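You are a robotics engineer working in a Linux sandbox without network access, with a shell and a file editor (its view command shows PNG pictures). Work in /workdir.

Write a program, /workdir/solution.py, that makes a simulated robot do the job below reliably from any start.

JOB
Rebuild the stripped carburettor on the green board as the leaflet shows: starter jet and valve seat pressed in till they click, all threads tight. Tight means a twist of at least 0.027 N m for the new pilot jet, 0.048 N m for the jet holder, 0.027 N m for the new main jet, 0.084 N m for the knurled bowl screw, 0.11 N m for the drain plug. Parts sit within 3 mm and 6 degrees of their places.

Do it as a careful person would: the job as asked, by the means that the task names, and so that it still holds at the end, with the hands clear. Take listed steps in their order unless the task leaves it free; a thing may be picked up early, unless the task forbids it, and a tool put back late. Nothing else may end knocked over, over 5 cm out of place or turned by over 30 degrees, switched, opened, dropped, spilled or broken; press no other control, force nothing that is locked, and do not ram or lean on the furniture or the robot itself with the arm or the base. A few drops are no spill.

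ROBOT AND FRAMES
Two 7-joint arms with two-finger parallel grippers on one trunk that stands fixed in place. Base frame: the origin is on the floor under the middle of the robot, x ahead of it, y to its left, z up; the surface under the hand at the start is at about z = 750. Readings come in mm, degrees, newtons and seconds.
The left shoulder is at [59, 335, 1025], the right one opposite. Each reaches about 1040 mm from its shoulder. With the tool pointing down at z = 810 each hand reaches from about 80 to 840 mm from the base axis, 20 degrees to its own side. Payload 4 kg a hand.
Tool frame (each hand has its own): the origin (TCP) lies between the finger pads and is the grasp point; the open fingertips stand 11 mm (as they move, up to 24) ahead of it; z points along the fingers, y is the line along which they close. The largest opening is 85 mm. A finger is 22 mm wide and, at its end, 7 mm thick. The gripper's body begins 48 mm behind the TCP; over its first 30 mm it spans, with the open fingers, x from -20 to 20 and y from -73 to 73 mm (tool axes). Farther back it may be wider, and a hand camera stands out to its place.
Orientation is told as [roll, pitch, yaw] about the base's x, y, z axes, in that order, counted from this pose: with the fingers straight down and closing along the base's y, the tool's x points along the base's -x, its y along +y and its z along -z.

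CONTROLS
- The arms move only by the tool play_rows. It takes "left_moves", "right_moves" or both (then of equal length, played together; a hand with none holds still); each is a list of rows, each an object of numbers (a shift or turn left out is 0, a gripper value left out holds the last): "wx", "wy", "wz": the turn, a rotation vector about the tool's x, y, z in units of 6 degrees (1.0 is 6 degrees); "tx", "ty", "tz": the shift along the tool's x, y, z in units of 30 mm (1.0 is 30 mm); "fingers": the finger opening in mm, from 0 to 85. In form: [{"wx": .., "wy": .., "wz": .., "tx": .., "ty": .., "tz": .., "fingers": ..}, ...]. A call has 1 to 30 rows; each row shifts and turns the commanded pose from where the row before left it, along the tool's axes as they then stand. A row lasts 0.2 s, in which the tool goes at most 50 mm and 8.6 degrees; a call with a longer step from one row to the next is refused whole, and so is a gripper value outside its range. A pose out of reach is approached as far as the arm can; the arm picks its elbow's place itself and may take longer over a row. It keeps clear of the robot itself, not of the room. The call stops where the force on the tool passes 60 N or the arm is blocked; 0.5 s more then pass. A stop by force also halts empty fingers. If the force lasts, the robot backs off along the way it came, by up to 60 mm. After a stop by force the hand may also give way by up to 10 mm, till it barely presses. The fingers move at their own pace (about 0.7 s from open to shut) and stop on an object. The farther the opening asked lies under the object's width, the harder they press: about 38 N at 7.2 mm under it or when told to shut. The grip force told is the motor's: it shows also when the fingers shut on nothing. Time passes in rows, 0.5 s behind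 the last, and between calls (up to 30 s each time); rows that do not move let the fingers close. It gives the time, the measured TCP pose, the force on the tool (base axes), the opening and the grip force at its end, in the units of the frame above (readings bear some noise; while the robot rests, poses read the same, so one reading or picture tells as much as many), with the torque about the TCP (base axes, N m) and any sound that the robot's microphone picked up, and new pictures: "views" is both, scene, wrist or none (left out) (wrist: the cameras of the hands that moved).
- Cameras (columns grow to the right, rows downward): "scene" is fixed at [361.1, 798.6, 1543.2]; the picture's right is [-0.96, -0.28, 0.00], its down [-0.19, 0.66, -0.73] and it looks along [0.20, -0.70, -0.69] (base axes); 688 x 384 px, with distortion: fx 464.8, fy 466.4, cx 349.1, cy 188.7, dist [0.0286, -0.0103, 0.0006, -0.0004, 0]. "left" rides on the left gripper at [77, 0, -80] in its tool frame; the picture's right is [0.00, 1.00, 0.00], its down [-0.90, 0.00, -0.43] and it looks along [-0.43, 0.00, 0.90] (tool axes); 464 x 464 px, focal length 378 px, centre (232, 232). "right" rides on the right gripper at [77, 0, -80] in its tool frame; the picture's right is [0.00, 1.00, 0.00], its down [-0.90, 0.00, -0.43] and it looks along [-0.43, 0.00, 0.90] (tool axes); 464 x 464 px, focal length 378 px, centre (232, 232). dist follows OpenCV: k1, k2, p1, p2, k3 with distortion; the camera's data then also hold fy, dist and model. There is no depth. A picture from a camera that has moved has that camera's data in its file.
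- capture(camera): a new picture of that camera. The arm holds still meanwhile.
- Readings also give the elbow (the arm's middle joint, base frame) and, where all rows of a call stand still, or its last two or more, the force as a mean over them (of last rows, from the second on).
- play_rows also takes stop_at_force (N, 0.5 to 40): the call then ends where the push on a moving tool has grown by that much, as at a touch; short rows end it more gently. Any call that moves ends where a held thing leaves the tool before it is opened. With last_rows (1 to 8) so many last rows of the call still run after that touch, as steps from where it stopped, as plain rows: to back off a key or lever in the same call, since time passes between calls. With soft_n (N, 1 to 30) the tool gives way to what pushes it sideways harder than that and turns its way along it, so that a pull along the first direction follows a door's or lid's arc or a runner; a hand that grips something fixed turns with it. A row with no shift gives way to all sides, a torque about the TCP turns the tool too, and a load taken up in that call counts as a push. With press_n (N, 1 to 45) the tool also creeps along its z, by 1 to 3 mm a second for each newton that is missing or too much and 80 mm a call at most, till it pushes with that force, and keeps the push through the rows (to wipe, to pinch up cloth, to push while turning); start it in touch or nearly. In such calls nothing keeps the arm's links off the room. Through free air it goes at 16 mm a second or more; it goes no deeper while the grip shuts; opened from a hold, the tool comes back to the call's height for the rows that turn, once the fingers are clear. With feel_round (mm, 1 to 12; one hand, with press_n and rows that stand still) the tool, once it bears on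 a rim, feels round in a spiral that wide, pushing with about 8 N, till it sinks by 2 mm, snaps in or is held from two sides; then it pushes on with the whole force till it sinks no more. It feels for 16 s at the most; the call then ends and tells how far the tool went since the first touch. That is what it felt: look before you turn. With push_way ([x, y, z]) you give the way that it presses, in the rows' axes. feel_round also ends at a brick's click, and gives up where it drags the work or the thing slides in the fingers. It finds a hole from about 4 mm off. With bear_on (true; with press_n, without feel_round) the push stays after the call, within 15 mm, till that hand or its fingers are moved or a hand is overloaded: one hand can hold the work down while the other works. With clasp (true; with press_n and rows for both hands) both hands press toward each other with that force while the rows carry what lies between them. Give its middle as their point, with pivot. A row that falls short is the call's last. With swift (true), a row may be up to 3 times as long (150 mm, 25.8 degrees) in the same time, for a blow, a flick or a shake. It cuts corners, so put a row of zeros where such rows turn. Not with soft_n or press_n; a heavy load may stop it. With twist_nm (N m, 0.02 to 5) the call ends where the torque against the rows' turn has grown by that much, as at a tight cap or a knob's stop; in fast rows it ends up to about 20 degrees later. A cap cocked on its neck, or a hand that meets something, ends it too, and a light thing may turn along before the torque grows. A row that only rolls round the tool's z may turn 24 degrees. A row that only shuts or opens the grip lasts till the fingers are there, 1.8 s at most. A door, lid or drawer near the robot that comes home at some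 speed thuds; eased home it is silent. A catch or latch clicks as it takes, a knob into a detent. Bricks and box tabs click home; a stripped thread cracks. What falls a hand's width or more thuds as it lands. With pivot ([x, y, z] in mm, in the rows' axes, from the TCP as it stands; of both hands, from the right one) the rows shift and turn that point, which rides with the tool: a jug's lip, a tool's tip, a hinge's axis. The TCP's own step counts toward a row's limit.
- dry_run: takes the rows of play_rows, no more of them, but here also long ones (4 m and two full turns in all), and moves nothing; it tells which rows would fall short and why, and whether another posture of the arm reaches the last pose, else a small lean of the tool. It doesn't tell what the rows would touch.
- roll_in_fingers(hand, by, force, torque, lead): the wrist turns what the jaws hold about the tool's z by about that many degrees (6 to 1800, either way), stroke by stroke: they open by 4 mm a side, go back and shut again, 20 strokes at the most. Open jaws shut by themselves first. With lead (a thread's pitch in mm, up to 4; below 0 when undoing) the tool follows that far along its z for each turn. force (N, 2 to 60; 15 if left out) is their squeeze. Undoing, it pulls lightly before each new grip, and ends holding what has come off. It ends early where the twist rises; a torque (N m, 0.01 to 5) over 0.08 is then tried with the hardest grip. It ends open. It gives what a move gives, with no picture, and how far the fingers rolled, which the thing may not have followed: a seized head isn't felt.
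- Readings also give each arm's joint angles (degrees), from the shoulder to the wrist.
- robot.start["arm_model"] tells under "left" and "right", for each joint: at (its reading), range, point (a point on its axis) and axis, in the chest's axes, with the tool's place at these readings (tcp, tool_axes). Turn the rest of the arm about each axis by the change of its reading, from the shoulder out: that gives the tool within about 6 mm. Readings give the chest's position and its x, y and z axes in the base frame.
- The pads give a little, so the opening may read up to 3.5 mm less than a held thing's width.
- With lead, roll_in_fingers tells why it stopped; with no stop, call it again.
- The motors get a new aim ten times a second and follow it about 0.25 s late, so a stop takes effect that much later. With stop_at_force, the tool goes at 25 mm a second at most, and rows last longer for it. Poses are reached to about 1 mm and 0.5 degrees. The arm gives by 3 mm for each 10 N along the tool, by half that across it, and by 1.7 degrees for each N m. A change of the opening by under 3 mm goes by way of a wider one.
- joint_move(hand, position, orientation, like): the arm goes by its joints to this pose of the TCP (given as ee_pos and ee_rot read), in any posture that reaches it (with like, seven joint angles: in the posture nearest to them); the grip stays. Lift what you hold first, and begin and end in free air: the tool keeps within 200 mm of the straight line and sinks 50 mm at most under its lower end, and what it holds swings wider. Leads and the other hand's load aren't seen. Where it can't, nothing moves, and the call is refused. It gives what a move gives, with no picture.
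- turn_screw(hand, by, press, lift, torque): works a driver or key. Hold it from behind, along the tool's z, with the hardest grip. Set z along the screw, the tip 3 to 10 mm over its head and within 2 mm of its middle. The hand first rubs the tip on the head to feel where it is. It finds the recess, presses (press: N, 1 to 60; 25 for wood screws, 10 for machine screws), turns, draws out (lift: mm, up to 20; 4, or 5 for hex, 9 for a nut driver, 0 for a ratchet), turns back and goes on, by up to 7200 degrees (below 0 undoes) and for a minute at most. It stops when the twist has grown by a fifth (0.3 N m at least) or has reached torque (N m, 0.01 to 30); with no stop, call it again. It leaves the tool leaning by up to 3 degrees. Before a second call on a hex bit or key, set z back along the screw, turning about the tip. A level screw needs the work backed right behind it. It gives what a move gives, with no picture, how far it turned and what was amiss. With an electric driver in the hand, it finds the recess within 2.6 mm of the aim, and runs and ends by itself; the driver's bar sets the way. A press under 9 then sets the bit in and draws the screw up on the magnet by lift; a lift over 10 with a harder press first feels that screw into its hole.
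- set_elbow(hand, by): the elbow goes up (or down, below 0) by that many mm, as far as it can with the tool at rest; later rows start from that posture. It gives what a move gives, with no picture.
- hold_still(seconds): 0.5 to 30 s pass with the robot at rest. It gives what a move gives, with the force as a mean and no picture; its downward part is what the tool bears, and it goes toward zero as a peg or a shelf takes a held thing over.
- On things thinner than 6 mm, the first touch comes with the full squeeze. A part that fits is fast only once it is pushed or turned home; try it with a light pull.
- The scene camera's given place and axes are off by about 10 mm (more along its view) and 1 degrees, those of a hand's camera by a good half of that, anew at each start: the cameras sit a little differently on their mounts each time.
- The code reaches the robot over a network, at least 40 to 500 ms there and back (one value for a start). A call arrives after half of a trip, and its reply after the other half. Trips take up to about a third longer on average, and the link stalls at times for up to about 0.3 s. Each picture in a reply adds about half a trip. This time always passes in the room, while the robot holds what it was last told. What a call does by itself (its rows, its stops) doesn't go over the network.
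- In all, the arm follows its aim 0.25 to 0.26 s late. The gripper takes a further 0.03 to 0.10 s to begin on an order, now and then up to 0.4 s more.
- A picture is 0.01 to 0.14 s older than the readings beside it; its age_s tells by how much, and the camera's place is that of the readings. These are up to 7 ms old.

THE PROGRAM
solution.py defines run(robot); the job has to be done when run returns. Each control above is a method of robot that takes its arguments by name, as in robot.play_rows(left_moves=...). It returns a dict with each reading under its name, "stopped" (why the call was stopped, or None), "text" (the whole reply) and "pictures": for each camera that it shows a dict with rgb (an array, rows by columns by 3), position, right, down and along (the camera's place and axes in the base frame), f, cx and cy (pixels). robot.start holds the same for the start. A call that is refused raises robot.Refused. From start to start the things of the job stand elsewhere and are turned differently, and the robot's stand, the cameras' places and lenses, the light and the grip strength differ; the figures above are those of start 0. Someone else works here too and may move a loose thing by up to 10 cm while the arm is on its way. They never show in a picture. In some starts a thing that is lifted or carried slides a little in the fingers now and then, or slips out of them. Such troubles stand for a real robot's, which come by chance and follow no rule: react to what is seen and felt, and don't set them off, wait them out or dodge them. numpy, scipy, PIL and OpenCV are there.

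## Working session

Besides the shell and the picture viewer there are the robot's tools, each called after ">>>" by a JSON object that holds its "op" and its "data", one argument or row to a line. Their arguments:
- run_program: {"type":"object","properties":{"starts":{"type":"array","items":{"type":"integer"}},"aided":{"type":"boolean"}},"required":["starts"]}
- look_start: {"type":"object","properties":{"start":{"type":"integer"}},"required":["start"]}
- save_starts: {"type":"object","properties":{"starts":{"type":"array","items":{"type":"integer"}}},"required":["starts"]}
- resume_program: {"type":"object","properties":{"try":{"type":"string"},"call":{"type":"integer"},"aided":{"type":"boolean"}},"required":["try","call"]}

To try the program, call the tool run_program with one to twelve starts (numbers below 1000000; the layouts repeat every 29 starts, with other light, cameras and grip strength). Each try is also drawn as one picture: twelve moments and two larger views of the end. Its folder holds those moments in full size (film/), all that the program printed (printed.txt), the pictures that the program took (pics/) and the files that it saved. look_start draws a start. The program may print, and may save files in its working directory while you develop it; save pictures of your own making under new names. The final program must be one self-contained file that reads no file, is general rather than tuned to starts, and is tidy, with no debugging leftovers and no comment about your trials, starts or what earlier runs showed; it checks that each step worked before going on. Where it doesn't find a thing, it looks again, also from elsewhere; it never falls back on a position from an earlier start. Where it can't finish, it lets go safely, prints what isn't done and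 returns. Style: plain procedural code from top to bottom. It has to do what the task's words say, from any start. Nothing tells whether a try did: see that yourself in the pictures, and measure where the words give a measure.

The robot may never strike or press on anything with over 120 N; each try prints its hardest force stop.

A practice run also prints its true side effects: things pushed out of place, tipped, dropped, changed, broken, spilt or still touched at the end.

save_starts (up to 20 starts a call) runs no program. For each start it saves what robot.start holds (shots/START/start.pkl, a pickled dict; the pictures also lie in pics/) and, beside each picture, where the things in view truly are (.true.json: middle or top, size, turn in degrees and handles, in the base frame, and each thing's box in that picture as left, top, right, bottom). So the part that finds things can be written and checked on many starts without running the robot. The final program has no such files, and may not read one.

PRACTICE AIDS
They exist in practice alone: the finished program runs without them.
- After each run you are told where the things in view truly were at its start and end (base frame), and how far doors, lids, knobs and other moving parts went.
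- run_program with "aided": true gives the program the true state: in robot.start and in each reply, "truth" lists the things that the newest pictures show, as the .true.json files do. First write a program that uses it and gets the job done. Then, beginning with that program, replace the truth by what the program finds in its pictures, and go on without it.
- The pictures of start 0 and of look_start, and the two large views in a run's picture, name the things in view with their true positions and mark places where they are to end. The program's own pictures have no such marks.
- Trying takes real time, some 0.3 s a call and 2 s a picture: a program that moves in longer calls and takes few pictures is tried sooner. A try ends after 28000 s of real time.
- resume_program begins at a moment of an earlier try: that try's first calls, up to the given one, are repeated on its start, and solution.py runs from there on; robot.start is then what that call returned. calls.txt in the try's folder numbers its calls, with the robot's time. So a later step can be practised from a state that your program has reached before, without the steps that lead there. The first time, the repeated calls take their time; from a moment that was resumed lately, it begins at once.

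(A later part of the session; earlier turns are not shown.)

```bash
cd /workdir; cat src/30_vision.py src/50_search.py
```

```text
# ---------------------------------------------------------------- pictures and edge fitting

def look(hand):
    return make_view(call("capture", camera=hand)["pictures"][hand], hand, tool(hand), opening(hand))


def make_view(picture, hand, measured, gap):
    """A hand's picture. The hand's pose comes from the camera's, less its steady offsets from the tool's reading."""
    nominal = frame(CAMERA_PLACE, Rotation.from_matrix(CAMERA_AXES).as_matrix())
    axes = Rotation.from_matrix(np.c_[picture["right"], picture["down"], picture["along"]]).as_matrix()
    hand_pose = frame(picture["position"], axes) @ inverse(nominal)
    state["offsets"][hand].append(np.c_[hand_pose[:3, :3], np.eye(3), hand_pose[:3, 3] - measured[:3, 3]])
    terms, offsets = np.hsplit(np.vstack(state["offsets"][hand]), [6])
    steady = np.linalg.solve(terms.T @ terms + np.diag([0.01] * 3 + [0.1, 0.1, 2]), terms.T @ offsets[:, 0])
    hand_pose = shifted(hand_pose, -terms[-3:] @ steady)
    rgb = picture["rgb"].astype(np.float32) / 255
    return {"hand": hand, "gap": gap, "nominal": hand_pose @ nominal, "tool": hand_pose, "f": picture["f"],
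            "centre": np.array([picture["cx"], picture["cy"]]) - 0.5, "rgb": rgb,
            "smooth": cv2.GaussianBlur(np.sqrt(rgb), (0, 0), 0.6),
            "gripper": solids_at(blocks(*finger_blocks(gap)), hand_pose)}


def camera(view, mount=None):
    mount = state["mount"][view["hand"]] if mount is None else mount
    if view.get("mount") is not mount:
        view.update(mount=mount, eye=view["nominal"] @ frame(mount[:3], turn(mount[3:])))
    return view["eye"]


def project(view, points, eye=None):
    eye = camera(view) if eye is None else eye
    local = (np.asarray(points, float) - eye[:3, 3]) @ eye[:3, :3]
    return view["centre"] + view["f"] * local[..., :2] / np.maximum(local[..., 2:], 1.0)


def sight(view, pixels):
    """The eye and the directions in which it sees these pixels."""
    eye, flat = camera(view), (np.asarray(pixels, float) - view["centre"]) / view["f"]
    return eye[:3, 3], np.concatenate([flat, np.ones_like(flat[..., :1])], -1) @ eye[:3, :3].T


def on_level(view, pixels, z):
    eye, rays = sight(view, pixels)
    return eye + rays * (z - eye[2]) / rays[..., 2:]


def in_picture(view, pixels, margin=3):
    return ((pixels > margin) & (pixels < np.array(view["rgb"].shape[1::-1]) - 1 - margin)).all(-1)


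def sample(image, pixels):
    pixels = pixels.astype(np.float32)
    return cv2.remap(image, pixels[..., 0], pixels[..., 1], cv2.INTER_CUBIC, borderMode=cv2.BORDER_REPLICATE)


def shown_edges(view, shape, pose, others=(), most=1200):
    """The shape's edge points that this view should show, in the shape's frame."""
    eye = camera(view)[:3, 3]
    local_eye, edges = apply(inverse(pose), eye), shape["edges"]
    toward = local_eye - edges[:, :3]
    first, second = (toward * edges[:, 6:9]).sum(1) > 0, (toward * edges[:, 9:12]).sum(1) > 0
    edges = edges[(first != second) | (first & second & (edges[:, 12] > 0))]
    every = len(edges) // most + 1
    edges = edges[::every] * ([1] * 13 + [every])
    edges = edges[~hidden(edges[:, :3], local_eye, shape["solids"])]
    points = apply(pose, edges[:, :3])
    blocked = hidden(points, eye, others) | hidden(points, eye, view["gripper"] if shape["solids"] else (), 0.3)
    return edges[~blocked & in_picture(view, project(view, points))]


def find_edges(view, edges, pose, reach):
    """Search across each projected edge for a step in colour: its place, normal and strength."""
    pixels = project(view, apply(pose, edges[:, :3]))
    along = project(view, apply(pose, edges[:, :3] + 0.1 * edges[:, 3:6])) - pixels
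    normals = along[:, ::-1] * [1, -1] / (np.linalg.norm(along, axis=1, keepdims=True) + 1e-9)
    offsets = np.arange(-reach - 1, reach + 1.01, 0.25)
    profile = sample(view["smooth"], pixels[:, None] + offsets[:, None] * normals[:, None])
    slope, offsets = np.linalg.norm(profile[:, 4:] - profile[:, :-4], axis=2), offsets[3:-3]
    before, here, after = slope[:, :-2], slope[:, 1:-1], slope[:, 2:]
    merit = ((here >= before) & (here > after)) * np.sqrt(here) * np.exp(-0.5 * (offsets / reach) ** 2)
    best = np.arange(len(edges)), merit.argmax(1)
    bend = np.minimum(before[best] - 2 * here[best] + after[best], -1e-6)
    offset = offsets[best[1]] + np.clip(0.125 * (before[best] - after[best]) / bend, -0.25, 0.25)
    strength = np.clip(here[best] / 0.06 - 0.15, 0, 1) * (merit[best] > 0)
    return pixels + offset[:, None] * normals, normals, strength


def fit_edges(sights, guess, spread, reaches, others=()):
    """Adjust parameters till the shapes' edges lie on those in the pictures.

    sights(parameters) lists (view, camera pose, shape, shape's pose); spread says how far each parameter
    may be off. Returns the parameters and the share of the edges' length that was matched.
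    """
    guess, spread = np.array(guess, float), np.array(spread, float)
    values = guess.copy()
    for reach in reaches:
        found = []
        for view, eye, shape, pose in sights(values):
            view = dict(view, mount=state["mount"][view["hand"]], eye=eye)
            edges = shown_edges(view, shape, pose, others)
            found.append((edges, *find_edges(view, edges, pose, reach)) if len(edges) else None)
        if not any(found):
            return values, 0.0

        def misses(parameters):
            return np.concatenate([((project(view, apply(pose, f[0][:, :3]), eye) - f[1]) * f[2]).sum(1)
                                   for (view, eye, _, pose), f in zip(sights(parameters), found) if f])

        length = np.concatenate([f[0][:, 13] for f in found if f])
        strength = np.concatenate([f[3] for f in found if f])
        miss = misses(values)
        slopes = np.array([(misses(values + change) - miss) / 0.01 for change in 0.01 * np.eye(len(values))]).T
        change = np.zeros(len(values))
        for _ in range(4):
            weights = np.sqrt(length) * strength / (1 + ((miss + slopes @ change) / (reach / 3)) ** 2)
            change = np.linalg.solve(slopes.T * weights @ slopes + np.diag(spread ** -2),
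                                     (guess - values) * spread ** -2 - slopes.T @ (weights * miss))
        values, miss = values + change, miss + slopes @ change
    return values, float((length * strength * np.exp(-(miss / 0.9) ** 2)).sum() / length.sum())


def nudged(pose, change):
    return frame(pose[:3, 3] + change[:3], turn(change[3:6]) @ pose[:3, :3])


def fit_pose(views, shape, pose, spread, reaches=(5, 3, 2, 1.5), others=()):
    """Refine a shape's pose; spread is how far it may be off along and about the base's axes."""
    def sights(change):
        moved = nudged(pose, change)
        return [(view, eye, shape, moved) for view, eye in zip(views, eyes)]

    eyes = [camera(view) for view in views]
    change, match = fit_edges(sights, np.zeros(6), spread, reaches, others)
    return nudged(pose, change), match


def finger_sights(view, mount, gap):
    """The pale strips on the fingers' flanks, whose place on the hand is known."""
    return [(view, camera(view, mount), FINGER_STRIP,
             view["tool"] @ frame((11.0, s * (gap / 2 + 4.27), fingertip(gap) - 2.8))) for s in (-1, 1)]


def mount_from_fingers(views):
    """How the camera sits on its mount, from the strips on the fingers: a wide search, then a fit."""
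    across, deep = np.arange(-16, 16.1, 1.0), np.arange(-22, 22.1, 2.0)
    shifts = np.stack(np.meshgrid(across, across, deep), -1).reshape(-1, 3)
    edges = FINGER_STRIP["edges"][::3]
    outward = 1.2 * np.cross(edges[:, 3:6], edges[:, 6:9])
    score = np.zeros(len(shifts))
    for view in views:
        grey = view["smooth"].mean(2)
        for _, eye, _, pose in finger_sights(view, np.zeros(6), view["gap"]):
            inner, outer = (sample(grey, project(view, apply(pose, edges[:, :3] + s * outward)
                                                 - (shifts @ eye[:3, :3].T)[:, None], eye)) for s in (-1, 1))
            score += np.clip(inner - outer, -0.08, 0.08).sum(1)

    def sights(values):
        return [s for view, slack in zip(views, values[6:]) for s in finger_sights(view, values[:6], view["gap"] + slack)]

    guess = np.r_[shifts[score.argmax()], np.zeros(3 + len(views))]
    values, match = fit_edges(sights, guess, [3] * 3 + [0.6] * 3 + [0.25] * len(views), (7, 5, 3, 2, 1.5, 1.5))
    return values[:6], match


def edge_field(view, blur):
    """At each pixel the direction of the edge there, as a doubled angle, and how clear it is."""
    if ("field", blur) not in view:
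        image = cv2.GaussianBlur(view["smooth"], (0, 0), 0.1 + blur / 3)
        du, dv = (cv2.Scharr(image, -1, *order) / 32 for order in ((1, 0), (0, 1)))
        field = np.dstack([(du * du - dv * dv).sum(2), 2 * (du * dv).sum(2)])
        field /= (du * du + dv * dv).sum(2, keepdims=True) + 0.025 ** 2
        view["field", blur] = cv2.GaussianBlur(field, (0, 0), blur)
    return view["field", blur]


def slide_pose(views, shape, pose, radius, step, blur, others=(), most=120):
    """Slide the pose level to where the shape's edges agree best with the pictures. Returns it and its merit."""
    span = np.arange(-(radius // step), radius // step + 1) * step
    shifts = np.stack(np.meshgrid(span, span, [0]), -1).reshape(-1, 3)
    shifts = shifts[np.linalg.norm(shifts, axis=1) <= radius]
    total, weight = np.zeros(len(shifts)), 0.0
    for view in views:
        edges, eye = shown_edges(view, shape, pose, others, most), camera(view)
        if len(edges):
            points = apply(pose, edges[:, :3])
            du, dv = (project(view, apply(pose, edges[:, :3] + edges[:, 3:6] * edges[:, 13:])) - project(view, points)).T
            length = np.hypot(du, dv) + 1e-9
            x, y, z = (np.float32((points - eye[:3, 3]) @ axis) + np.float32(shifts @ axis)[:, None] for axis in eye[:3, :3].T)
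            u, v = (np.float32(view["f"]) * a / z + np.float32(c) for a, c in zip((x, y), view["centre"]))
            field = cv2.remap(edge_field(view, blur), u, v, cv2.INTER_LINEAR).reshape(len(shifts), -1)
            total += field @ np.float32(np.c_[dv * dv - du * du, -2 * du * dv] / length[:, None]).ravel()
            weight += length.sum()
    return shifted(pose, shifts[total.argmax()]), float(total.max() / (weight + 10))


# ---------------------------------------------------------------- finding the board and the things on it

def green(rgb):
    red, strength, blue = np.moveaxis(rgb + 0.015, -1, 0)
    return (strength > 1.15 * red) & (strength > 0.98 * blue)


def board_from_colour(views):
    """The place where a rectangle of the board's size covers the most green."""
    points = []
    for view in views:
        pixels = np.argwhere(ndimage.binary_opening(green(view["rgb"]), iterations=2))[::3, ::-1]
        points.append(on_level(view, pixels, BOARD_Z))
    points, best = np.vstack(points), (0, None)
    for yaw in np.arange(-20, 20.1, 1.0):
        local = points @ turn(yaw * Z)
        covered, xs, ys = np.histogram2d(local[:, 0], local[:, 1], [np.arange(100, 1100, 4), np.arange(-800, 800, 4)])
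        share = cv2.blur((covered > 0).astype(np.float32), (149, 61)) + cv2.blur((covered > 0).astype(np.float32), (153, 65))
        i, j = np.unravel_index(share.argmax(), share.shape)
        if share[i, j] > best[0]:
            best = share[i, j], frame(turn(yaw * Z) @ [xs[i] + 2, ys[j] + 2, BOARD_Z], turn(yaw * Z))
    return best[1]


def fit_board(views, board):
    """The board's pose and, along with it, finer values for how both cameras sit on their mounts."""
    def sights(values):
        pose, mounts = nudged(board, np.r_[values[:2], 0, 0, 0, values[2]]), dict(zip(HANDS, values[3:].reshape(2, 6)))
        return ([(view, camera(view, mounts[view["hand"]]), BOARD, pose) for view in views]
                + [s for hand, pair in state["calibration"].items() for view in pair for s in finger_sights(view, mounts[hand], view["gap"])])

    guess = np.r_[0, 0, 0, state["mount"]["left"], state["mount"]["right"]]
    values, match = fit_edges(sights, guess, [5, 5, 2] + ([0.3] * 3 + [0.15] * 3) * 2, (9, 5, 3, 2, 1.5))
    state["mount"] = dict(zip(HANDS, values[3:].reshape(2, 6)))
    return nudged(board, np.r_[values[:2], 0, 0, 0, values[2]]), match


def outline_mask(view, solids, grow=0):
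    """The pixels that the solids cover."""
    mask, eye = np.zeros(view["rgb"].shape[:2], np.uint8), camera(view)
    for solid in solids:
        if ((solid["corners"] - eye[:3, 3]) @ eye[:3, 2]).min() > 5:
            corners = np.round(8 * project(view, solid["corners"], eye)).astype(np.int32)
            cv2.fillConvexPoly(mask, cv2.convexHull(corners), 1, shift=3)
    return cv2.dilate(mask, np.ones((2 * grow + 1,) * 2, np.uint8)) > 0


def on_board(points, margin=0.0):
    local = apply(inverse(state["board"]), points)
    return (abs(local[..., :2]) <= np.array([125, 300]) - margin).all(-1)


def grounded(points):
    """The points, put down on the board or on the bench beside it."""
    points = np.array(points, float)
    points[..., 2] = np.where(on_board(points), BOARD_Z, BENCH_Z)
    return points


def ground_grid(step):
    xs, ys = np.meshgrid(np.arange(-172, 150, step), np.arange(-430, 450, step), indexing="ij")
    return grounded(apply(state["board"], np.stack([xs, ys, 0 * xs], -1)))


def gathered(views, images, points, solids=()):
    """What each view's image shows at the points; NaN where it is hidden or outside."""
    layers = []
    for view, image in zip(views, images):
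        image = np.where(outline_mask(view, view["gripper"], 6) | outline_mask(view, solids, 2), np.nan, image)
        pixels = project(view, points).astype(np.float32)
        layers.append(cv2.remap(image.astype(np.float32), pixels, None, cv2.INTER_LINEAR, borderValue=np.nan))
    return np.array(layers)


def standing_out(view):
    """How much each pixel differs from its surroundings."""
    around = cv2.medianBlur(np.uint8(255 * view["smooth"]), 31) / 255
    difference = view["smooth"] - around
    hue = difference - difference.mean(2, keepdims=True)
    return abs(difference.mean(2)) + 3 * np.linalg.norm(hue, axis=2)


def peaks(views, heights, size, solids):
    """Places where the views agree that something of about this size stands out at one of the heights, best first."""
    grid = ground_grid(1.5)
    for view in views:
        if "standing out" not in view:
            view["standing out"] = np.sqrt(np.minimum(standing_out(view), 0.25))
    maps = []
    for height in heights:
        layers = gathered(views, [view["standing out"] for view in views], grid + height * Z, solids)
        count = np.isfinite(layers).sum(0)
        agreed = ((np.nansum(layers, 0) + 0.05) / (count + 0.5)) ** 2
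        agreed = cv2.GaussianBlur(agreed.astype(np.float32), (0, 0), size / 1.5 / 5)
        sides = [np.roll(agreed, np.round(size / 1.5 * np.array([np.cos(a), np.sin(a)])).astype(int), (0, 1))
                 for a in np.arange(12) * np.pi / 6]
        maps.append(agreed - np.max([np.minimum(a, b) for a, b in zip(sides, sides[6:])], 0))
    score, level = np.max(maps, 0), np.argmax(maps, 0)
    tops = np.argwhere((score == ndimage.maximum_filter(score, int(size))) & (score > 0.01))
    return [(grid[i, j] + heights[level[i, j]] * Z, score[i, j]) for i, j in sorted(tops, key=lambda top: -score[tuple(top)])]


@cache
def corners_of(name):
    return np.vstack([solid["corners"] for solid in SHAPES[name]["solids"]])


@cache
def middle_of(name):
    return (corners_of(name).min(0) + corners_of(name).max(0)) / 2


@cache
def size_of(name):
    return float(np.linalg.norm(corners_of(name) - middle_of(name), axis=1).max())


def centre(name, pose):
    return apply(pose, middle_of(name))


def resting(name, rotation, spot, floor):
    """The part's pose when it rests on this floor with its middle over the spot."""
    position = spot - rotation @ middle_of(name)
    return frame([*position[:2], floor - (corners_of(name) @ rotation[2]).min()], rotation)


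def ways_to_rest(name, spot, toppled):
    """Poses that the part may have near this spot, each with how far it may be off."""
    local = apply(inverse(state["board"]), spot)[:2]
    beyond = abs(local) - [125, 300]
    side, slack = beyond.argmax(), size_of(name)
    edge_way = state["board"][:3, 1 - side]
    floors = [BOARD_Z] * int(beyond[side] < slack / 2 + 3) + [BENCH_Z] * int(beyond[side] > -slack / 2)
    spins = [turn(spin * Z) for spin in np.arange(0, SYMMETRY.get(name, 1), 15 if slack > 20 else 20)]
    if not toppled and name not in SCREWS:
        return [(resting(name, spin, spot, floor), [2, 2, 0.2, 0.01, 0.01, 10 if name in SYMMETRY else 0.01])
                for floor in floors for spin in spins]
    rotations = [(turn(tilt * edge_way) @ spin, BENCH_Z) for tilt in (-22, -11, 11, 22) for spin in spins
                 if abs(beyond[side]) < slack + 8]
    if name not in (*LARGE, "gasket", "copper washer"):
        rotations += [(spin @ turn(180 * X), floor) for spin in spins for floor in floors if name in (*BRASS, "drain plug")]
        rotations += [(turn(spin * Z) @ turn(90 * X), floor) for spin in range(0, 360, 20) for floor in floors]
    return [(resting(name, rotation, spot, floor), [2, 2, 1.5, 6, 6, 10]) for rotation, floor in rotations]


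def showing(views, spot, others, most=4):
    """The views that show this spot best."""
    clear = [view for view in views if in_picture(view, project(view, spot), 12)
             and not hidden(spot[None], camera(view)[:3, 3], view["gripper"] + others, 2).any()]
    return sorted(clear, key=lambda view: np.linalg.norm(project(view, spot) - view["centre"]))[:most]


def colour_at(views, points):
    return np.mean([sample(view["rgb"], project(view, points)[None])[0] for view in views], (0, 1))


def brassy(views, spot):
    red, _, blue = colour_at(views, spot + np.array(list(product((-1.5, 0, 1.5), repeat=3)))) + 0.02
    return (red - blue) / (red + blue) > 0.1


def colour_merit(views, name, pose):
    """The jets and the seat are of brass; the needle is grey, with a red tip."""
    if name in BRASS:
        return 0.0 if brassy(views, centre(name, pose)) else -0.2
    if name != "float needle":
        return 0.0
    redness = []
    for view in views:
        toward = unit(apply(inverse(pose), camera(view)[:3, 3]) * [1, 1, 0])
        facing = np.array([turn(angle * Z) @ toward for angle in (-40, 0, 40)])
        tip, stem = (np.sqrt(abs(colour_at([view], apply(pose, radius * facing + z * Z)))) for radius, z in ((1.75, 1.3), (2.45, 9)))
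        redness.append((tip[0] - tip[1]) / (tip[0] + tip[1] + 0.1) - (stem[0] - stem[1]) / (stem[0] + stem[1] + 0.1))
    return float(np.clip(np.mean(redness), -0.1, 0.1))


def refine(views, name, pose, spread, others):
    """Fit a part that is within a few mm of this pose. Returns a merit between 0 and 1, and its pose."""
    reaches = (8, 5, 3, 2, 1.5) if size_of(name) > 20 else (3, 2, 1.5)
    pose, match = fit_pose(views, SHAPES[name], pose, spread, reaches, others)
    agreement = slide_pose(views, SHAPES[name], pose, 0, 1, 0.8, others, 400)[1]
    return (match + agreement) / 2 + colour_merit(views, name, pose), pose


def recognise(views, name, spots, radius, toppled, others):
    """Guesses at the part's pose near these spots, at most one for each."""
    step, blur = (3.0, 2.5) if size_of(name) > 20 else (1.0, 0.8)
    tries = []
    for spot in spots:
        near = showing(views, spot, others)
        slid = [(*slide_pose(near, SHAPES[name], pose, radius, step, blur, (), 80), spread)
                for pose, spread in ways_to_rest(name, spot, toppled) if near]
        tries += [(near, sorted(slid, key=lambda t: -t[1]))] if slid else []
    guesses = []
    for near, slid in sorted(tries, key=lambda t: -t[1][0][1])[:60 if name == "float needle" else 6]:
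        best = slid[:1 if len(spots) > 30 else 4]
        merit, pose = max((refine(near, name, pose, spread, others) for pose, _, spread in best), key=lambda fit: fit[0])
        merit -= 0.0 if not toppled else 0.03 if pose[2, 2] > 0.8 else 0.04 if name in BRASS else 0.1
        merit -= 0.15 * sum(np.linalg.norm(centre(name, pose) - spot) < 5 for spot in state["empty"])
        if merit > 0.26 and len(showing(views, centre(name, pose), others)) >= min(2, len(views)):
            guesses.append({"name": name, "pose": pose, "merit": merit})
    return guesses


def same_place(guess, other):
    way = centre(guess["name"], guess["pose"]) - centre(other["name"], other["pose"])
    return np.linalg.norm(way[:2]) < max(size_of(guess["name"]), size_of(other["name"])) / 2 + 2


def likeliest(guesses):
    """One guess for each part, the best ones first, and no two in one place."""
    chosen = {}
    for guess in sorted(guesses, key=lambda guess: -guess["merit"]):
        if guess["name"] not in chosen and not any(same_place(guess, other) for other in chosen.values()):
            chosen[guess["name"]] = guess
    return chosen


def search(views, names, others):
    """Add guesses at where these parts are: standing, and toppled if that fits poorly."""
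    spots = {}
    for toppled, name in product((False, True), names):
        chosen = likeliest(state["guesses"])
        if name not in chosen or chosen[name]["merit"] < 0.52:
            heights, size, radius, count = SIGHTING[name]
            if size not in spots:
                spots[size] = [spot for spot, _ in peaks(views, heights, size, others)]
            sure = [solid for guess in chosen.values() if guess["merit"] > 0.52
                    for solid in solids_at(SHAPES[guess["name"]], guess["pose"])]
            free = [spot for spot in spots[size][:count] if not near_line(sure, spot, spot, -2)
                    and (near := showing(views, spot, others)) and (name not in BRASS or brassy(near, spot))]
            state["guesses"] += recognise(views, name, free, radius + 2 * toppled, toppled, others)


def body_from_survey(views, shape):
    """The body's stand lies in a large patch of the board that no view shows green."""
    grid = ground_grid(2.0)
    seen_green = np.nansum(gathered(views, [green(view["rgb"]) for view in views], grid + 8 * Z), 0) > 0.5
    covered = ndimage.binary_closing(~seen_green & on_board(grid, 3), iterations=2)
    patches, count = ndimage.label(ndimage.binary_opening(covered, np.hypot(*np.ogrid[-12:13, -12:13]) <= 12))
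    tries = []
    for patch in range(1, count + 1):
        place = grid[patches == patch].mean(0)
        near = showing(views, place + DECK * Z, [], 5)
        tries += [(*slide_pose(near, shape, frame(place, turn(yaw * Z)), 44, 3, 3.0), near) for yaw in range(0, 360, 6)]
    fits = [fit_pose(near, shape, pose, [4, 4, 0.1, 0.01, 0.01, 4], (9, 6, 4, 2, 1.5))
            for pose, _, near in sorted(tries, key=lambda t: -t[1])[:4]]
    return max(fits, key=lambda fit: fit[1], default=(None, 0.0))
```

```bash
cd /workdir; cat src/60_travel.py src/70_plan.py src/dev_log.py
```

```text
# ---------------------------------------------------------------- what stands where, and ways around it

def assembly(apart_from=None):
    """The body with those of the fitted parts that can be seen."""
    names = list(state["fitted"])
    names = names[names.index("float bowl"):] if "float bowl" in names else names
    return joined(BODY, *[placed(SHAPES[name], state["fitted"][name]) for name in names if name != apart_from])


def fixtures(apart_from=None):
    body = solids_at(assembly(apart_from), state["body"]) if state["body"] is not None else []
    return solids_at(RACKS, state["board"]) + body


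def loose_solids(apart_from=None):
    return [solid for name, guess in likeliest(state["guesses"]).items() if name != apart_from
            for solid in solids_at(SHAPES[name], guess["pose"])]


def obstacles(apart_from=None):
    return solids_at(joined(SLAB, SURROUNDINGS), state["board"]) + fixtures(apart_from) + loose_solids(apart_from)


def raised(hand, pose):
    """The pose, lifted till the hand and its load are above everything on the board."""
    corners = [block_solid(*block)["corners"] for block in gripper_blocks(0)]
    if state["held"]:
        corners.append(apply(state["held"]["grip"], corners_of(state["held"]["name"])))
    return leaned(hand, shifted(pose, max(SAFE_Z - apply(pose, np.vstack(corners))[:, 2].min(), 0) * Z))


def travel(hand, goal, fingers=None):
    """Go to the goal: straight if the hand is empty and the way is clear, else up, across and down."""
    if state["busy"] not in (None, hand):
        park(state["busy"])
    state["busy"] = hand
    gaps, solids = (opening(hand), fingers or opening(hand)), obstacles()
    if not state["held"] and all(clearance(pose, gap, solids) > 8 for pose in way_through(hand, [goal], 25) for gap in gaps):
        move(hand, goal, fingers=fingers)
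    else:
        move(hand, raised(hand, tool(hand)))
        move(hand, raised(hand, goal), goal, fingers=fingers)


def park(hand):
    """Take the hand aside, and the arm back to its plain posture if it has strayed from that."""
    place = np.array([400.0, 540.0 * SIDE[hand], 1010.0])
    yaw = heading(place - state["shoulder"][hand]) + 90 * SIDE[hand]
    move(hand, raised(hand, tool(hand)))
    joints = np.array(state["now"][hand + "_joint angles"])
    if joints[1] > 0 and joints[5] > 0 and abs(joints[[0, 2, 4]]).max() < 100:
        move(hand, frame(place, pointing_down(yaw)))
    else:
        move(hand, leaned(hand, shifted(tool(hand), 60 * Z)))
        call("joint_move", hand=hand, position=place.tolist(), orientation=[0.0, 0.0, wrap(yaw)],
             like=[-30.0, 20.0, 0.0, 90.0, 0.0, 70.0, 90.0])
    state["busy"] = None


# ---------------------------------------------------------------- looking

def calibrate(hand, view):
    """Find how the camera sits on the hand, from this view and one with the fingers nearly shut."""
    set_fingers(hand, 20)
    pair = [view, look(hand)]
    mount, match = mount_from_fingers(pair)
    if match > 0.7:
        state["mount"][hand], state["calibration"][hand] = mount, pair


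def survey(distance=300, around=None):
    """Pictures of the board and the bench beside it, or of the part of them around a point."""
    views, inset = [], 0.6 * (300 - distance)
    for hand in sorted(HANDS, key=lambda hand: hand != state["busy"]):
        ys = SIDE[hand] * np.arange(0.185 * distance, 420, 0.385 * distance)
        for x, y, far in [(-inset, y, False) for y in ys[::-1]] + [(inset - 30, y, True) for y in ys]:
            point = apply(state["board"], [x, y, 0])
            if around is not None and abs(point[1] - around[1]) > 140:
                continue
            yaw = 180 if far else SIDE[hand] * max(0, SIDE[hand] * heading(point - state["shoulder"][hand]) + 22)
            solids, poses = obstacles(), [aimed(hand, point, yaw, d) for d in range(distance, 301, 20)]
            travel(hand, next((pose for pose in poses if clearance(pose, 85, solids) > 12), poses[-1]), 85)
            views.append(look(hand))
            if hand not in state["calibration"] and abs(y) < 200:
                calibrate(hand, views[-1])
    return views


def look_closely(points, hiding, distance=165):
    """Two pictures of the points, from two sides, past the solids that could hide them."""
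    point, solids, hand = points.mean(0), obstacles(), state["busy"]
    if hand is None or stretch(hand, frame(point + 70 * Z, TOOL_DOWN)) > ARM_REACH + (30 if point[2] > 830 else -30):
        hand = nearest_hand(point)
    azimuth, present = heading(point - state["shoulder"][hand]), present_wrist_turn(hand)
    hiding = [solid for solid in hiding if (np.c_[points, -np.ones(len(points))] @ solid["planes"].T).max(1).min() > 0.5]
    for farther, lean in product((0, 35, 85, 135), (0, 20)):
        poses = {u: aimed(hand, point, azimuth + u, distance + farther, lean) for u in range(30, 331, 20)}
        good = [u for u, pose in poses.items() if reachable(hand, pose) and clearance(pose, 85, solids) > 10
                and not hidden(points, apply(pose, CAMERA_PLACE), hiding, 0).any()]
        pairs = [(0.3 * abs(a - present) + abs(abs(a - b) - 80), a, b) for a, b in product(good, good) if abs(a - b) >= 40]
        if pairs:
            views = []
            for u in min(pairs)[1:]:
                travel(hand, poses[u], 85)
                views.append(look(hand))
            return views
    raise Trouble("there is no free sight of the place")


def find_body():
    for distance in (300, 260):
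        views = survey(distance)
        state["board"], _ = fit_board(views, board_from_colour(views))
        pose, match = body_from_survey(views, assembly())
        if match > 0.28:
            state["body"] = pose
            return views
    raise Trouble("the carburettor's body was not found")


def refit_body(views, others=()):
    """Refine the body's pose; it is taken to have been pushed only if that fits clearly better."""
    stayed, pushed = (fit_pose(views, assembly(), state["body"], [slack, slack, 0.1, 0.02, 0.02, slack], reaches, others)
                      for slack, reaches in ((0.5, (2.5, 1.5, 1.5)), (3, (8, 5, 3, 2, 1.5))))
    pose, match = pushed if pushed[1] > stayed[1] + 0.05 else stayed
    if match < 0.33:
        raise Trouble("the body is not where it was")
    state["body"] = pose


def unfitted():
    return [name for name in PLACES if name not in state["fitted"]]


def forget(name, pose):
    """Drop all guesses at the place where this part is thought to be."""
    state["guesses"] = [guess for guess in state["guesses"] if not same_place(guess, {"name": name, "pose": pose})]


def inspect(guess):
    """Replace the guesses at this place by what a close look shows there."""
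    name, pose = guess["name"], guess["pose"]
    spot, large = centre(name, pose), size_of(name) > 20
    forget(name, pose)
    hiding = fixtures() + loose_solids()
    state["guesses"].append(guess)
    points = spot + np.array([[0, 0, 10], [0, 0, 25]] if large else [[0, 0, 0], [0, 0, 4]])
    try:
        views = look_closely(points, hiding, 200 if large else 165)
    finally:
        forget(name, pose)
    others, found = fixtures(), []
    if guess.get("known"):
        pose = slide_pose(views, SHAPES[name], pose, 8, 1, 1.5, others)[0]
        merit, pose = refine(views, name, pose, guess["known"], others)
        found.append({"name": name, "pose": pose, "merit": merit + 0.3 * (merit > 0.3), "known": guess["known"]})
    kinds = [name] if large or name in RACKED else [kind for kind in unfitted() if kind not in RACKED and kind not in LARGE]
    for toppled in (False, True):
        if not any(guess["merit"] > 0.55 for guess in found):
            found += [guess for kind in kinds for guess in recognise(views, kind, [spot], 9 if large else 6, toppled, others)]
    state["guesses"] += [dict(guess, close=True) for guess in found
                         if guess["merit"] > (0.28 if guess["name"] == "float needle" else 0.34)]


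def find(name):
    """The part's pose from a close look. If it is not where it was thought to be, search again, wider and closer."""
    last = likeliest(state["guesses"]).get(name)
    around = centre(name, last["pose"]) if last and last["merit"] > 0.45 else None
    for guess in state["guesses"]:
        guess["close"] = False
    for distance, place in ((None, None), (260, around), (300, None), (200, None)):
        if distance:
            search(survey(distance, place), [name], fixtures())
        for _ in range(6):
            guess = likeliest(state["guesses"]).get(name)
            if guess is None:
                break
            if guess.get("close"):
                return guess["pose"]
            inspect(guess)
    raise Trouble("it was not found")


# ---------------------------------------------------------------- planning grips
# A hold is the tool's pose in the part's frame. In the frame of a part that lies on its side, x points up.

def home(name, foot=None):
    """The part's pose in the body's frame when it is home, or on its way there with its foot at this height."""
    (x, y), *_, final = PLACES[name]
    foot = final if foot is None else foot
    if name == COLLAR:
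        return frame((foot, 0, BARREL_Z), turn(180 * Z) @ LYING)
    pose = frame((x, y, DECK + foot))
    if name != "float bowl" and "float bowl" in state["fitted"]:
        return state["fitted"]["float bowl"] @ inverse(home("float bowl")) @ pose
    return pose


def spins(pose, period):
    return [pose @ frame(rotation=turn(spin * Z)) for spin in range(0, 360, period)]


def upright_hold(name, lean, offset, rise=0.0):
    width, point, _ = GRIPS[name]
    axes = pointing_down(0, lean)
    rise += max(11 * np.sin(np.radians(abs(lean))) - 1.5, 0)
    return frame(point + rise * Z - axes @ [offset, 0, fingertip(width)], axes)


def sideways_hold(name, lean, height):
    """The fingers just clear of the ground on which the part lies, and end at this height over its foot."""
    width, axes = GRIPS[name][0], pointing_down(0, lean)
    corners = np.array([(x, 0, fingertip(width)) for x in (-11, 11)]) @ axes.T
    return frame(np.array([max(1 - width / 2, -4), 0, height]) - corners.min(0), axes)


def fitting_holds(name):
    """The holds with which the part can be put in its place, each with a cost."""
    width, point, offset = GRIPS[name]
    if name == COLLAR:
        return [(abs(lean - 65) / 10 + (7 - depth) / 2, hold) for depth, lean in product((7, -2), (73, 65, 55, 45, 30))
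                for hold in spins(frame(rotation=pointing_down(0, lean)) @ frame((depth - fingertip(width)) * Z), 180)]
    leans = (0,) if name in PRESSED or name in THREADS and name not in SCREWS else (0, -10, 10, -20, 20)
    holds = [(abs(lean) / 5, upright_hold(name, lean, side)) for lean in leans for side in {offset, -offset}]
    if name in SCREWS:
        holds += [(lean / 5, hold) for lean in (45, 55, 65) for hold in spins(sideways_hold(name, lean, 47), 180)]
    if point[2] < 0:
        holds.append((9, upright_hold(name, 0, 0, 0.5 - point[2])))
    return [(cost, frame(rotation=turn(spin * Z)) @ hold) for cost, hold in holds for spin in range(0, SYMMETRY.get(name, 1), 180)]


def lies_of(name, pose):
    """The poses in which the part looks the same as in this one."""
    if name == COLLAR and abs(pose[2, 2]) > 0.5:
        return spins(pose @ frame(rotation=turn(180 * X * (pose[2, 2] < 0))), 15)
    if abs(pose[2, 2]) > 0.5:
        return spins(pose, SYMMETRY.get(name, 15))
    lie = pose @ frame(rotation=turn(heading(pose[2, :2]) * Z))
    return [lie, lie @ frame(rotation=turn(180 * X))] if name == COLLAR else [lie]


def open_width(name):
    return GRIPS[name][0] * (1.16 if SYMMETRY.get(name) == 60 else 1) + (12 if size_of(name) > 24 else 6)


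def on_body(pose):
    return pose[2, 3] > BOARD_Z + 60


def lift_of(name, pose):
    return (60 if name in SCREWS else 25) * (way_out(name) if on_body(pose) else Z)


def best_poses(poses, gaps, solids, way, preferred_turn=None):
    """For each hand the cost of the best of these tool poses, and that pose. The hand comes and goes by this way."""
    best = {}
    for pose in poses:
        hands = [hand for hand in HANDS if reachable(hand, pose, 2) and reachable(hand, shifted(pose, way))]
        if hands:
            near = near_line(solids, pose[:3, 3], apply(pose, -300 * Z), 120)
            room = min(clearance(pose, gap, near) for gap in gaps)
            for hand in hands if room > 0.3 else ():
                turning = abs(wrist_turn(hand, pose) - (preferred_turn or present_wrist_turn(hand)))
                cost = 8 / min(room + 1, 9) + turning / (60 if preferred_turn else 300) + max(stretch(hand, pose) - 690, 0) / 20
                best[hand] = min(best.get(hand, (np.inf, None)), (cost, pose), key=lambda option: option[0])
    return best


def plan(name, pose, targets, holds, way=25 * Z, preferred_turn=None):
    """The best way to take the part from its pose to one of the targets, or None."""
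    solids, width, lift, options = obstacles(name), GRIPS[name][0], lift_of(name, pose), []
    for cost, hold in sorted(holds, key=lambda hold: hold[0]):
        if options and cost > min(option["cost"] for option in options) - 2.5:
            break
        picks = best_poses([lie @ hold for lie in lies_of(name, pose)], (width, open_width(name)), solids, lift)
        puts = best_poses([target @ hold for target in targets if picks], (width, width + 4), solids, way, preferred_turn)
        options += [{"cost": cost + picks[hand][0] + puts[hand][0] + 0.5 * (hand != state["busy"]), "hand": hand, "name": name,
                     "pick": picks[hand][1], "target": puts[hand][1] @ inverse(hold), "grip": inverse(hold), "lift": lift}
                    for hand in picks.keys() & puts.keys()]
    return min(options, key=lambda option: option["cost"], default=None)


def way_out(name):
    return state["body"][:3, 0] if name == COLLAR else Z


def plan_fitting(name, pose):
    body, (_, mouth, _, held, _) = state["body"], PLACES[name]
    if name not in RACKED and pose[2, 2] < 0.85:
        return None
    period = 360 if name == COLLAR else SYMMETRY[name] if SYMMETRY.get(name, 0) > 60 else 15
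    rolled = name in THREADS and name not in SCREWS and not GRIPS[name][2]
    lowest = held if name in PRESSED or name in THREADS else held + 3.2
    return plan(name, pose, spins(body @ home(name, lowest), period), fitting_holds(name),
                (mouth - lowest + 6) * way_out(name), 335 if rolled else None)


def free_places(name, reserved=()):
    """A few poses on or beside the board with room around the part, the handiest for both arms first."""
    (x0, y0, _), (x1, y1, _) = corners_of(name).min(0), corners_of(name).max(0)
    column, solids, scored, places = blocks((x0, x1, y0, y1, 0, 100)), fixtures() + loose_solids(name), [], []
    stands = [solid for pose in (state["body"], *reserved) for solid in solids_at(STAND, pose)]
    for x, y, yaw in product(range(-105, 106, 15), range(-360, 361, 15), (0, 90) if name in LARGE else (0,)):
        spot = grounded(apply(state["board"], [x, y, 0])) + Z
        pose = frame(spot, state["board"][:3, :3] @ turn(yaw * Z))
        solid = solids_at(column, pose)[0]
        apart = separation(solid, stands) + size_of(name) / 2
        if apart > 48 and (on_board(solid["corners"], 4).all() or not on_board(solid["corners"], -20).any()):
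            room = separation(solid, near_line(solids, spot, spot, 100))
            reach = max(np.linalg.norm(spot - shoulder) for shoulder in state["shoulder"].values())
            if room > 14:
                scored.append((max(reach, 700) - 3 * min(room, 35) - 2 * min(apart, 80), pose))
    for _, pose in sorted(scored, key=lambda pair: pair[0]):
        if all(np.linalg.norm(pose[:3, 3] - other[:3, 3]) > 40 for other in places):
            places.append(pose)
    return places[:8]


def plan_relay(name, pose, reserved=()):
    """A way to put the part down again: off the reserved places, or so that it is a step nearer to being fitted."""
    places, length = free_places(name, reserved), np.ptp(corners_of(name)[:, 2])
    if pose[2, 2] < -0.5:
        toppling = [(rise, frame(rotation=turn(180 * X)) @ upright_hold(name, 0, offset, rise + 2 - length - GRIPS[name][1][2]))
                    for offset in (-6, 6) for rise in (0, 2)]
        targets = [resting(name, turn(yaw * Z) @ turn(125 * Y), place[:3, 3], place[2, 3] + 1)
                   for place in places[:2] for yaw in range(0, 360, 30)]
        return plan(name, pose, targets, toppling)
    standing = [(abs(lean) / 8 + abs(offset) / 4 + rise / 2, upright_hold(name, lean, offset, rise - abs(lean) / 10))
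                for lean, offset, rise in product((0, -15, 15, -30, 30), (0, -5, 5, -8, 8), (0, 2.5))]
    righting = [(abs(lean - 30) / 10, hold) for lean in (30, 40, 50) for hold in spins(sideways_hold(name, lean, 1), 180)]
    lying = [(abs(lean - 90) / 10 + abs(shift) / 4, hold) for lean in (90, 75, 105) for shift in (0, -4, 4, -8, 8)
             for hold in spins(sideways_hold(name, lean, length * 0.6 - 10 + shift), 180)]
    for place in places:
        if reserved or plan_fitting(name, place):
            way = plan(name, pose, spins(place, 180 if name in LARGE else 15), standing if pose[2, 2] > 0.5 else righting)
            if way:
                return way
    for place in places if pose[2, 2] < 0.5 else ():
        targets = [resting(name, turn(yaw * Z) @ LYING, place[:3, 3], place[2, 3]) for yaw in range(0, 360, 30)]
        way = plan(name, pose, [target for target in targets if plan(name, target, spins(places[0], 15), righting[:2])], lying)
        if way:
            return way
    return None


def crowded(body):
    """The loose parts that the hand cannot get at when the body stands at this pose."""
    solids = solids_at(joined(STAND, blocks((-55, 68, -32, 32, 0, DECK + 40))), body)
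    return {name for name, guess in likeliest(state["guesses"]).items()
            if np.linalg.norm(guess["pose"][:3, 3] - body[:3, 3]) < 170 and name != COLLAR and guess["pose"][2, 2] > 0.8
            and not any(clearance(lie @ upright_hold(name, lean, 0), open_width(name), solids) > 2
                        for lean in ((0,) if name in RACKED else (0, 15, -15)) for lie in lies_of(name, guess["pose"]))}


def workable(body, spare):
    """Whether the hands reach all places on the body when it stands at this pose."""
    def reach(hands, name):
        point = apply(body @ home(name), GRIPS[name][1] + 28 * Z)
        return any(stretch(hand, frame(point, TOOL_DOWN)) < ARM_REACH - spare for hand in hands)

    collar = [body @ home(COLLAR, 85) @ hold for _, hold in fitting_holds(COLLAR)[2:6]]
    return (reach(["right"], "drain plug") and all(reach(HANDS, name) for name in (*PRESSED, *THREADS))
            and any(reachable("right", pose, spare) for pose in collar))


def plan_body_move():
    """The way, just over the board, to a near workable pose of the body, and the loose parts that stand in it."""
    body, options, best = state["body"], [], (np.inf, None, None)
    points = {name: apply(guess["pose"], corners_of(name)) for name, guess in likeliest(state["guesses"]).items()}
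    racks = np.vstack([apply(state["board"], RACKS["edges"][:, :3]), *[points.pop(name) for name in RACKED if name in points]])
    stuck = crowded(body) | set(RACKED)

    def room(pose, among):
        return (abs(apply(inverse(pose), among)[:, :2]) - [60, 55]).max(1).min()

    def free(way, among, at_end):
        return room(way[-1], among) > at_end and min(room(pose, among) for pose in way) > min(room(body, among) - 1, 6)

    for x, y in product(range(-180, 81, 10), range(-200, 201, 10)):
        place = body[:3, 3] + [x, y, 0]
        left, right = (np.linalg.norm((place - state["shoulder"][hand])[:2]) for hand in HANDS)
        if on_board(place, 62) and right < 690:
            options += [(np.hypot(x, y) + abs(spin) + 60 * (left > 675), x, y, spin) for spin in range(-150, 151, 15)]
    for cost, x, y, spin in sorted(options):
        if cost > best[0]:
            break
        way = [frame(body[:3, 3] + [s * x, s * y, 0], turn(s * spin * Z) @ body[:3, :3]) for s in np.linspace(0.125, 1, 8)]
        if free(way, racks, 8) and workable(way[-1], 10):
            blockers = {name for name in points if not free(way, points[name], 16)}
            if cost + 70 * len(blockers) < best[0] and not (blockers := blockers | crowded(way[-1])) & stuck:
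                cost += sum(70 + size_of(name) for name in blockers)
                best = min(best, (cost, way, sorted(blockers)), key=lambda option: option[0])
    return best[1:]

# ---- development harness
import os, time, pickle, builtins, traceback
np.set_printoptions(suppress=True, precision=1, linewidth=200)
START=int(os.getcwd().split('start')[-1]) if '_start' in os.getcwd() else 0
PICS=[]; TRUTH={}; T0=time.time()
TN={'stripped carburettor body':'body','washed float bowl':'float bowl','new pilot jet':'pilot jet','float valve seat':'valve seat','new main jet':'main jet','bowl gasket':'gasket','float bowl':'clutter'}
def log(*a):
    with open('log.txt','a') as f: f.write('%6.1f '%state['now']['t']+' '.join(str(x) for x in a)+'\n')
def print(*a):
    builtins.print('%.0f'%state['now']['t'],*a); log('PRINT',*a)
def wrapd(name,after=None,before=None):
    f=globals()[name]
    def g(*a,**k):
        if before: before(*a,**k)
        r=f(*a,**k)
        if after: after(r,*a,**k)
        return r
    globals()[name]=g
def tcentre(name):
    t=TRUTH.get(name); return None if t is None else (np.array(t['centre']),t['tilt'],t['yaw'])
_call=call
def call(name,**a):
    t0=time.time(); s0=state['now']['t']; r=_call(name,**a)
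    with open('times.txt','a') as f: f.write('%s %.2f %.2f\n'%(name,time.time()-t0,state['now']['t']-s0))
    if r.get('heard'): log('   HEARD',r['heard'])
    st=r.get('stopped')
    if st and 'as much as was asked' not in st and 'twist_nm' not in a: log('   STOP',st[:200])
    t=r.get('truth')
    for x in (t['things'] if isinstance(t,dict) else t or []): TRUTH[TN.get(x['name'],x['name'])]=x
    if name=='capture':
        p=r['pictures'][a['camera']]; q={k:p[k] for k in('position','right','down','along','f','cx','cy')}; h=a['camera']
        PICS.append(dict(q,png=cv2.imencode('.png',p['rgb'])[1],tool=tool(h),hand=h,w=opening(h),t=state['now']['t'],truth=t,body=state['body'],board=state.get('board'),mount=dict(state['mount']),held=dict(state['held']) if state['held'] else None,fitted=dict(state['fitted']),guesses=list(state['guesses'])))
    if name=='play_rows':
        h='left' if 'left_moves' in a else 'right'
        with open('joints.txt','a') as f: f.write('%s %.1f %s %s %s %s %s %s\n'%(h,r['t'],r[h+'_ee_pos'],r[h+'_ee_rot'],r[h+'_joint angles'],r[h+'_gripper_width'],r[h+'_contact_force'],r[h+'_torque']))
    return r
def F(h): return np.array(state['now'][h+'_contact_force'])
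def rel(p): return (inverse(state['body'])@p)[:3,3]-DECK*Z
wrapd('calibrate',lambda r,h,v: log('calibrate',h,state['mount'][h]))
wrapd('survey',lambda r,*a: log('survey',a,len(r)))
wrapd('body_from_survey',lambda r,*a: log('body',r[0] is not None and (r[0][:3,3],round(yaw_of(r[0]))),'%.2f'%r[1],tcentre('body')))
def gl(G): return '; '.join('%s %.2f %s%s'%(g['name'],g['merit'],centre(g['name'],g['pose']),' T%.0f'%angle_between(g['pose'][:3,2],Z) if g['pose'][2,2]<.999 else '') for g in G)
wrapd('search',lambda r,v,names,o: log('search #%d'%len(PICS),gl(g for n,g in likeliest(state['guesses']).items() if n in names)))
wrapd('inspect',lambda r,g: log('inspect #%d'%len(PICS),g['name'],'->',gl(sorted([q for q in state['guesses'] if same_place(q,g)],key=lambda q:-q['merit'])[:3]),'| true',tcentre(g['name'])))
wrapd('carry_body',lambda r,w: log('carried',state['body'][:3,3]-w[-1][:3,3],'%.1f'%wrap(yaw_of(state['body'])-yaw_of(w[-1]))),lambda w: log('carry body',w[-1][:3,3]-state['body'][:3,3],'%.0f'%wrap(yaw_of(w[-1])-yaw_of(state['body']))))
wrapd('take',None,lambda w: log('TAKE',w['name'],w['hand'],'hover %.2f'%LM[0],'cost %.1f lean %.0f u %.0f grip %s'%(w['cost'],angle_between(w['pick'][:3,2],-Z),wrist_turn(w['hand'],w['pick']),w['grip'][:3,3]),'-> relay %s'%w['target'][:3,3] if w['target'][2,3]<820 else ''))
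import collections
FITS=collections.deque(maxlen=4); FIT=[]
def _fp(r,v,s,p,*a,**k): FITS.append((p,*r)); FIT[:]=FITS
wrapd('fit_pose',_fp)
def _g(r,v,*s):
    p0,p=state['held']['taken'],state['held']['grip']; m=' '.join('%.2f'%f[2] for f in FIT[-(4 if len(s)>1 else 1):]); h=v['hand']; n=state['held']['name']; t=tcentre(n)
    log('  grip #%d d %s tilt %.1f m %s w %.1f g %.0f'%(len(PICS),p[:3,3]-p0[:3,3],angle_between(p[:3,2],p0[:3,2]),m,opening(h),state['now'][h+'_grip_force']),t and 'true-est %s T%s'%(v['tool'][:3,:3].T@(t[0]-centre(n,v['tool']@state['held']['grip'])),t[1]))
wrapd('see_grip',_g)
_rb=refit_body
def refit_body(v,o=()):
    try: _rb(v,o)
    finally:
        p0,p=FIT[-1][0],state['body']; log('  body #%d d %s %.1f m %.2f %.2f'%(len(PICS),(inverse(p0)@p)[:3,3],yaw_of(inverse(p0)@p),FIT[-2][2],FIT[-1][2]))
def _a(r,h,w,d,f=5):
    if state['held']: log('  advance',r,'foot',rel(tool(h)@state['held']['grip']) if tool(h)[2,3]>830 else (tool(h)@state['held']['grip'])[:3,3],'F',F(h))
    elif r: log('  advance touched',F(h))
wrapd('advance',_a)
wrapd('press_on',lambda r,n,f: log('  pressed',n,f,r,PH[0]))
PH=[None]
wrapd('play',lambda r,h,rows,**o: 'press_n' in o and PH.__setitem__(0,(rel(tool(h)@frame(fingertip(0)*Z)),F(h))))
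LM=[0]
wrapd('refine',lambda r,*a: LM.__setitem__(0,r[0]))
wrapd('release',None,lambda h: log('  release foot',rel(tool(h)@state['held']['grip']),F(h)))
ST=[]
def _s(r,h,n,sw,p,tw): ST.append('%.0f%s'%(r[0],'!' if r[1] else '')+('(%.2f)'%state['now'][h+'_torque'][2] if r[1] or abs(state['now'][h+'_torque'][2])>.035 else '')+('[F%.0f]'%np.linalg.norm(F(h)) if np.linalg.norm(F(h))>6 else '')); state['tot']=state.get('tot',0)+r[0]
wrapd('stroke',_s)
def _sh(r,n): log('  strokes',r,' '.join(ST),'total %.0f'%state.pop('tot',0)); ST.clear()
wrapd('screw_home',_sh)
def _f(r,n):
    m=inverse(state['body']@home(n))@r[1]; t=tcentre(n)
    log('  seen #%d'%len(PICS),n,'merit %.2f miss %s tilt %.1f yaw %.0f'%(r[0],m[:3,3],angle_between(m[:3,2],Z),yaw_of(m)),t and 'true miss %s T%s'%(state['body'][:3,:3].T@(t[0]-centre(n,state['body']@home(n))),t[1]))
wrapd('see_fitted',_f)
_run=run
def run(robot):
    c0=time.process_time()
    try: _run(robot)
    except Exception: log(traceback.format_exc()); builtins.print('CRASH')
    log('end real %.0f cpu %.0f pics %d'%(time.time()-T0,time.process_time()-c0,len(PICS)))
    pickle.dump(dict(pics=PICS,start=robot.start),open('data.pkl','wb'))
```

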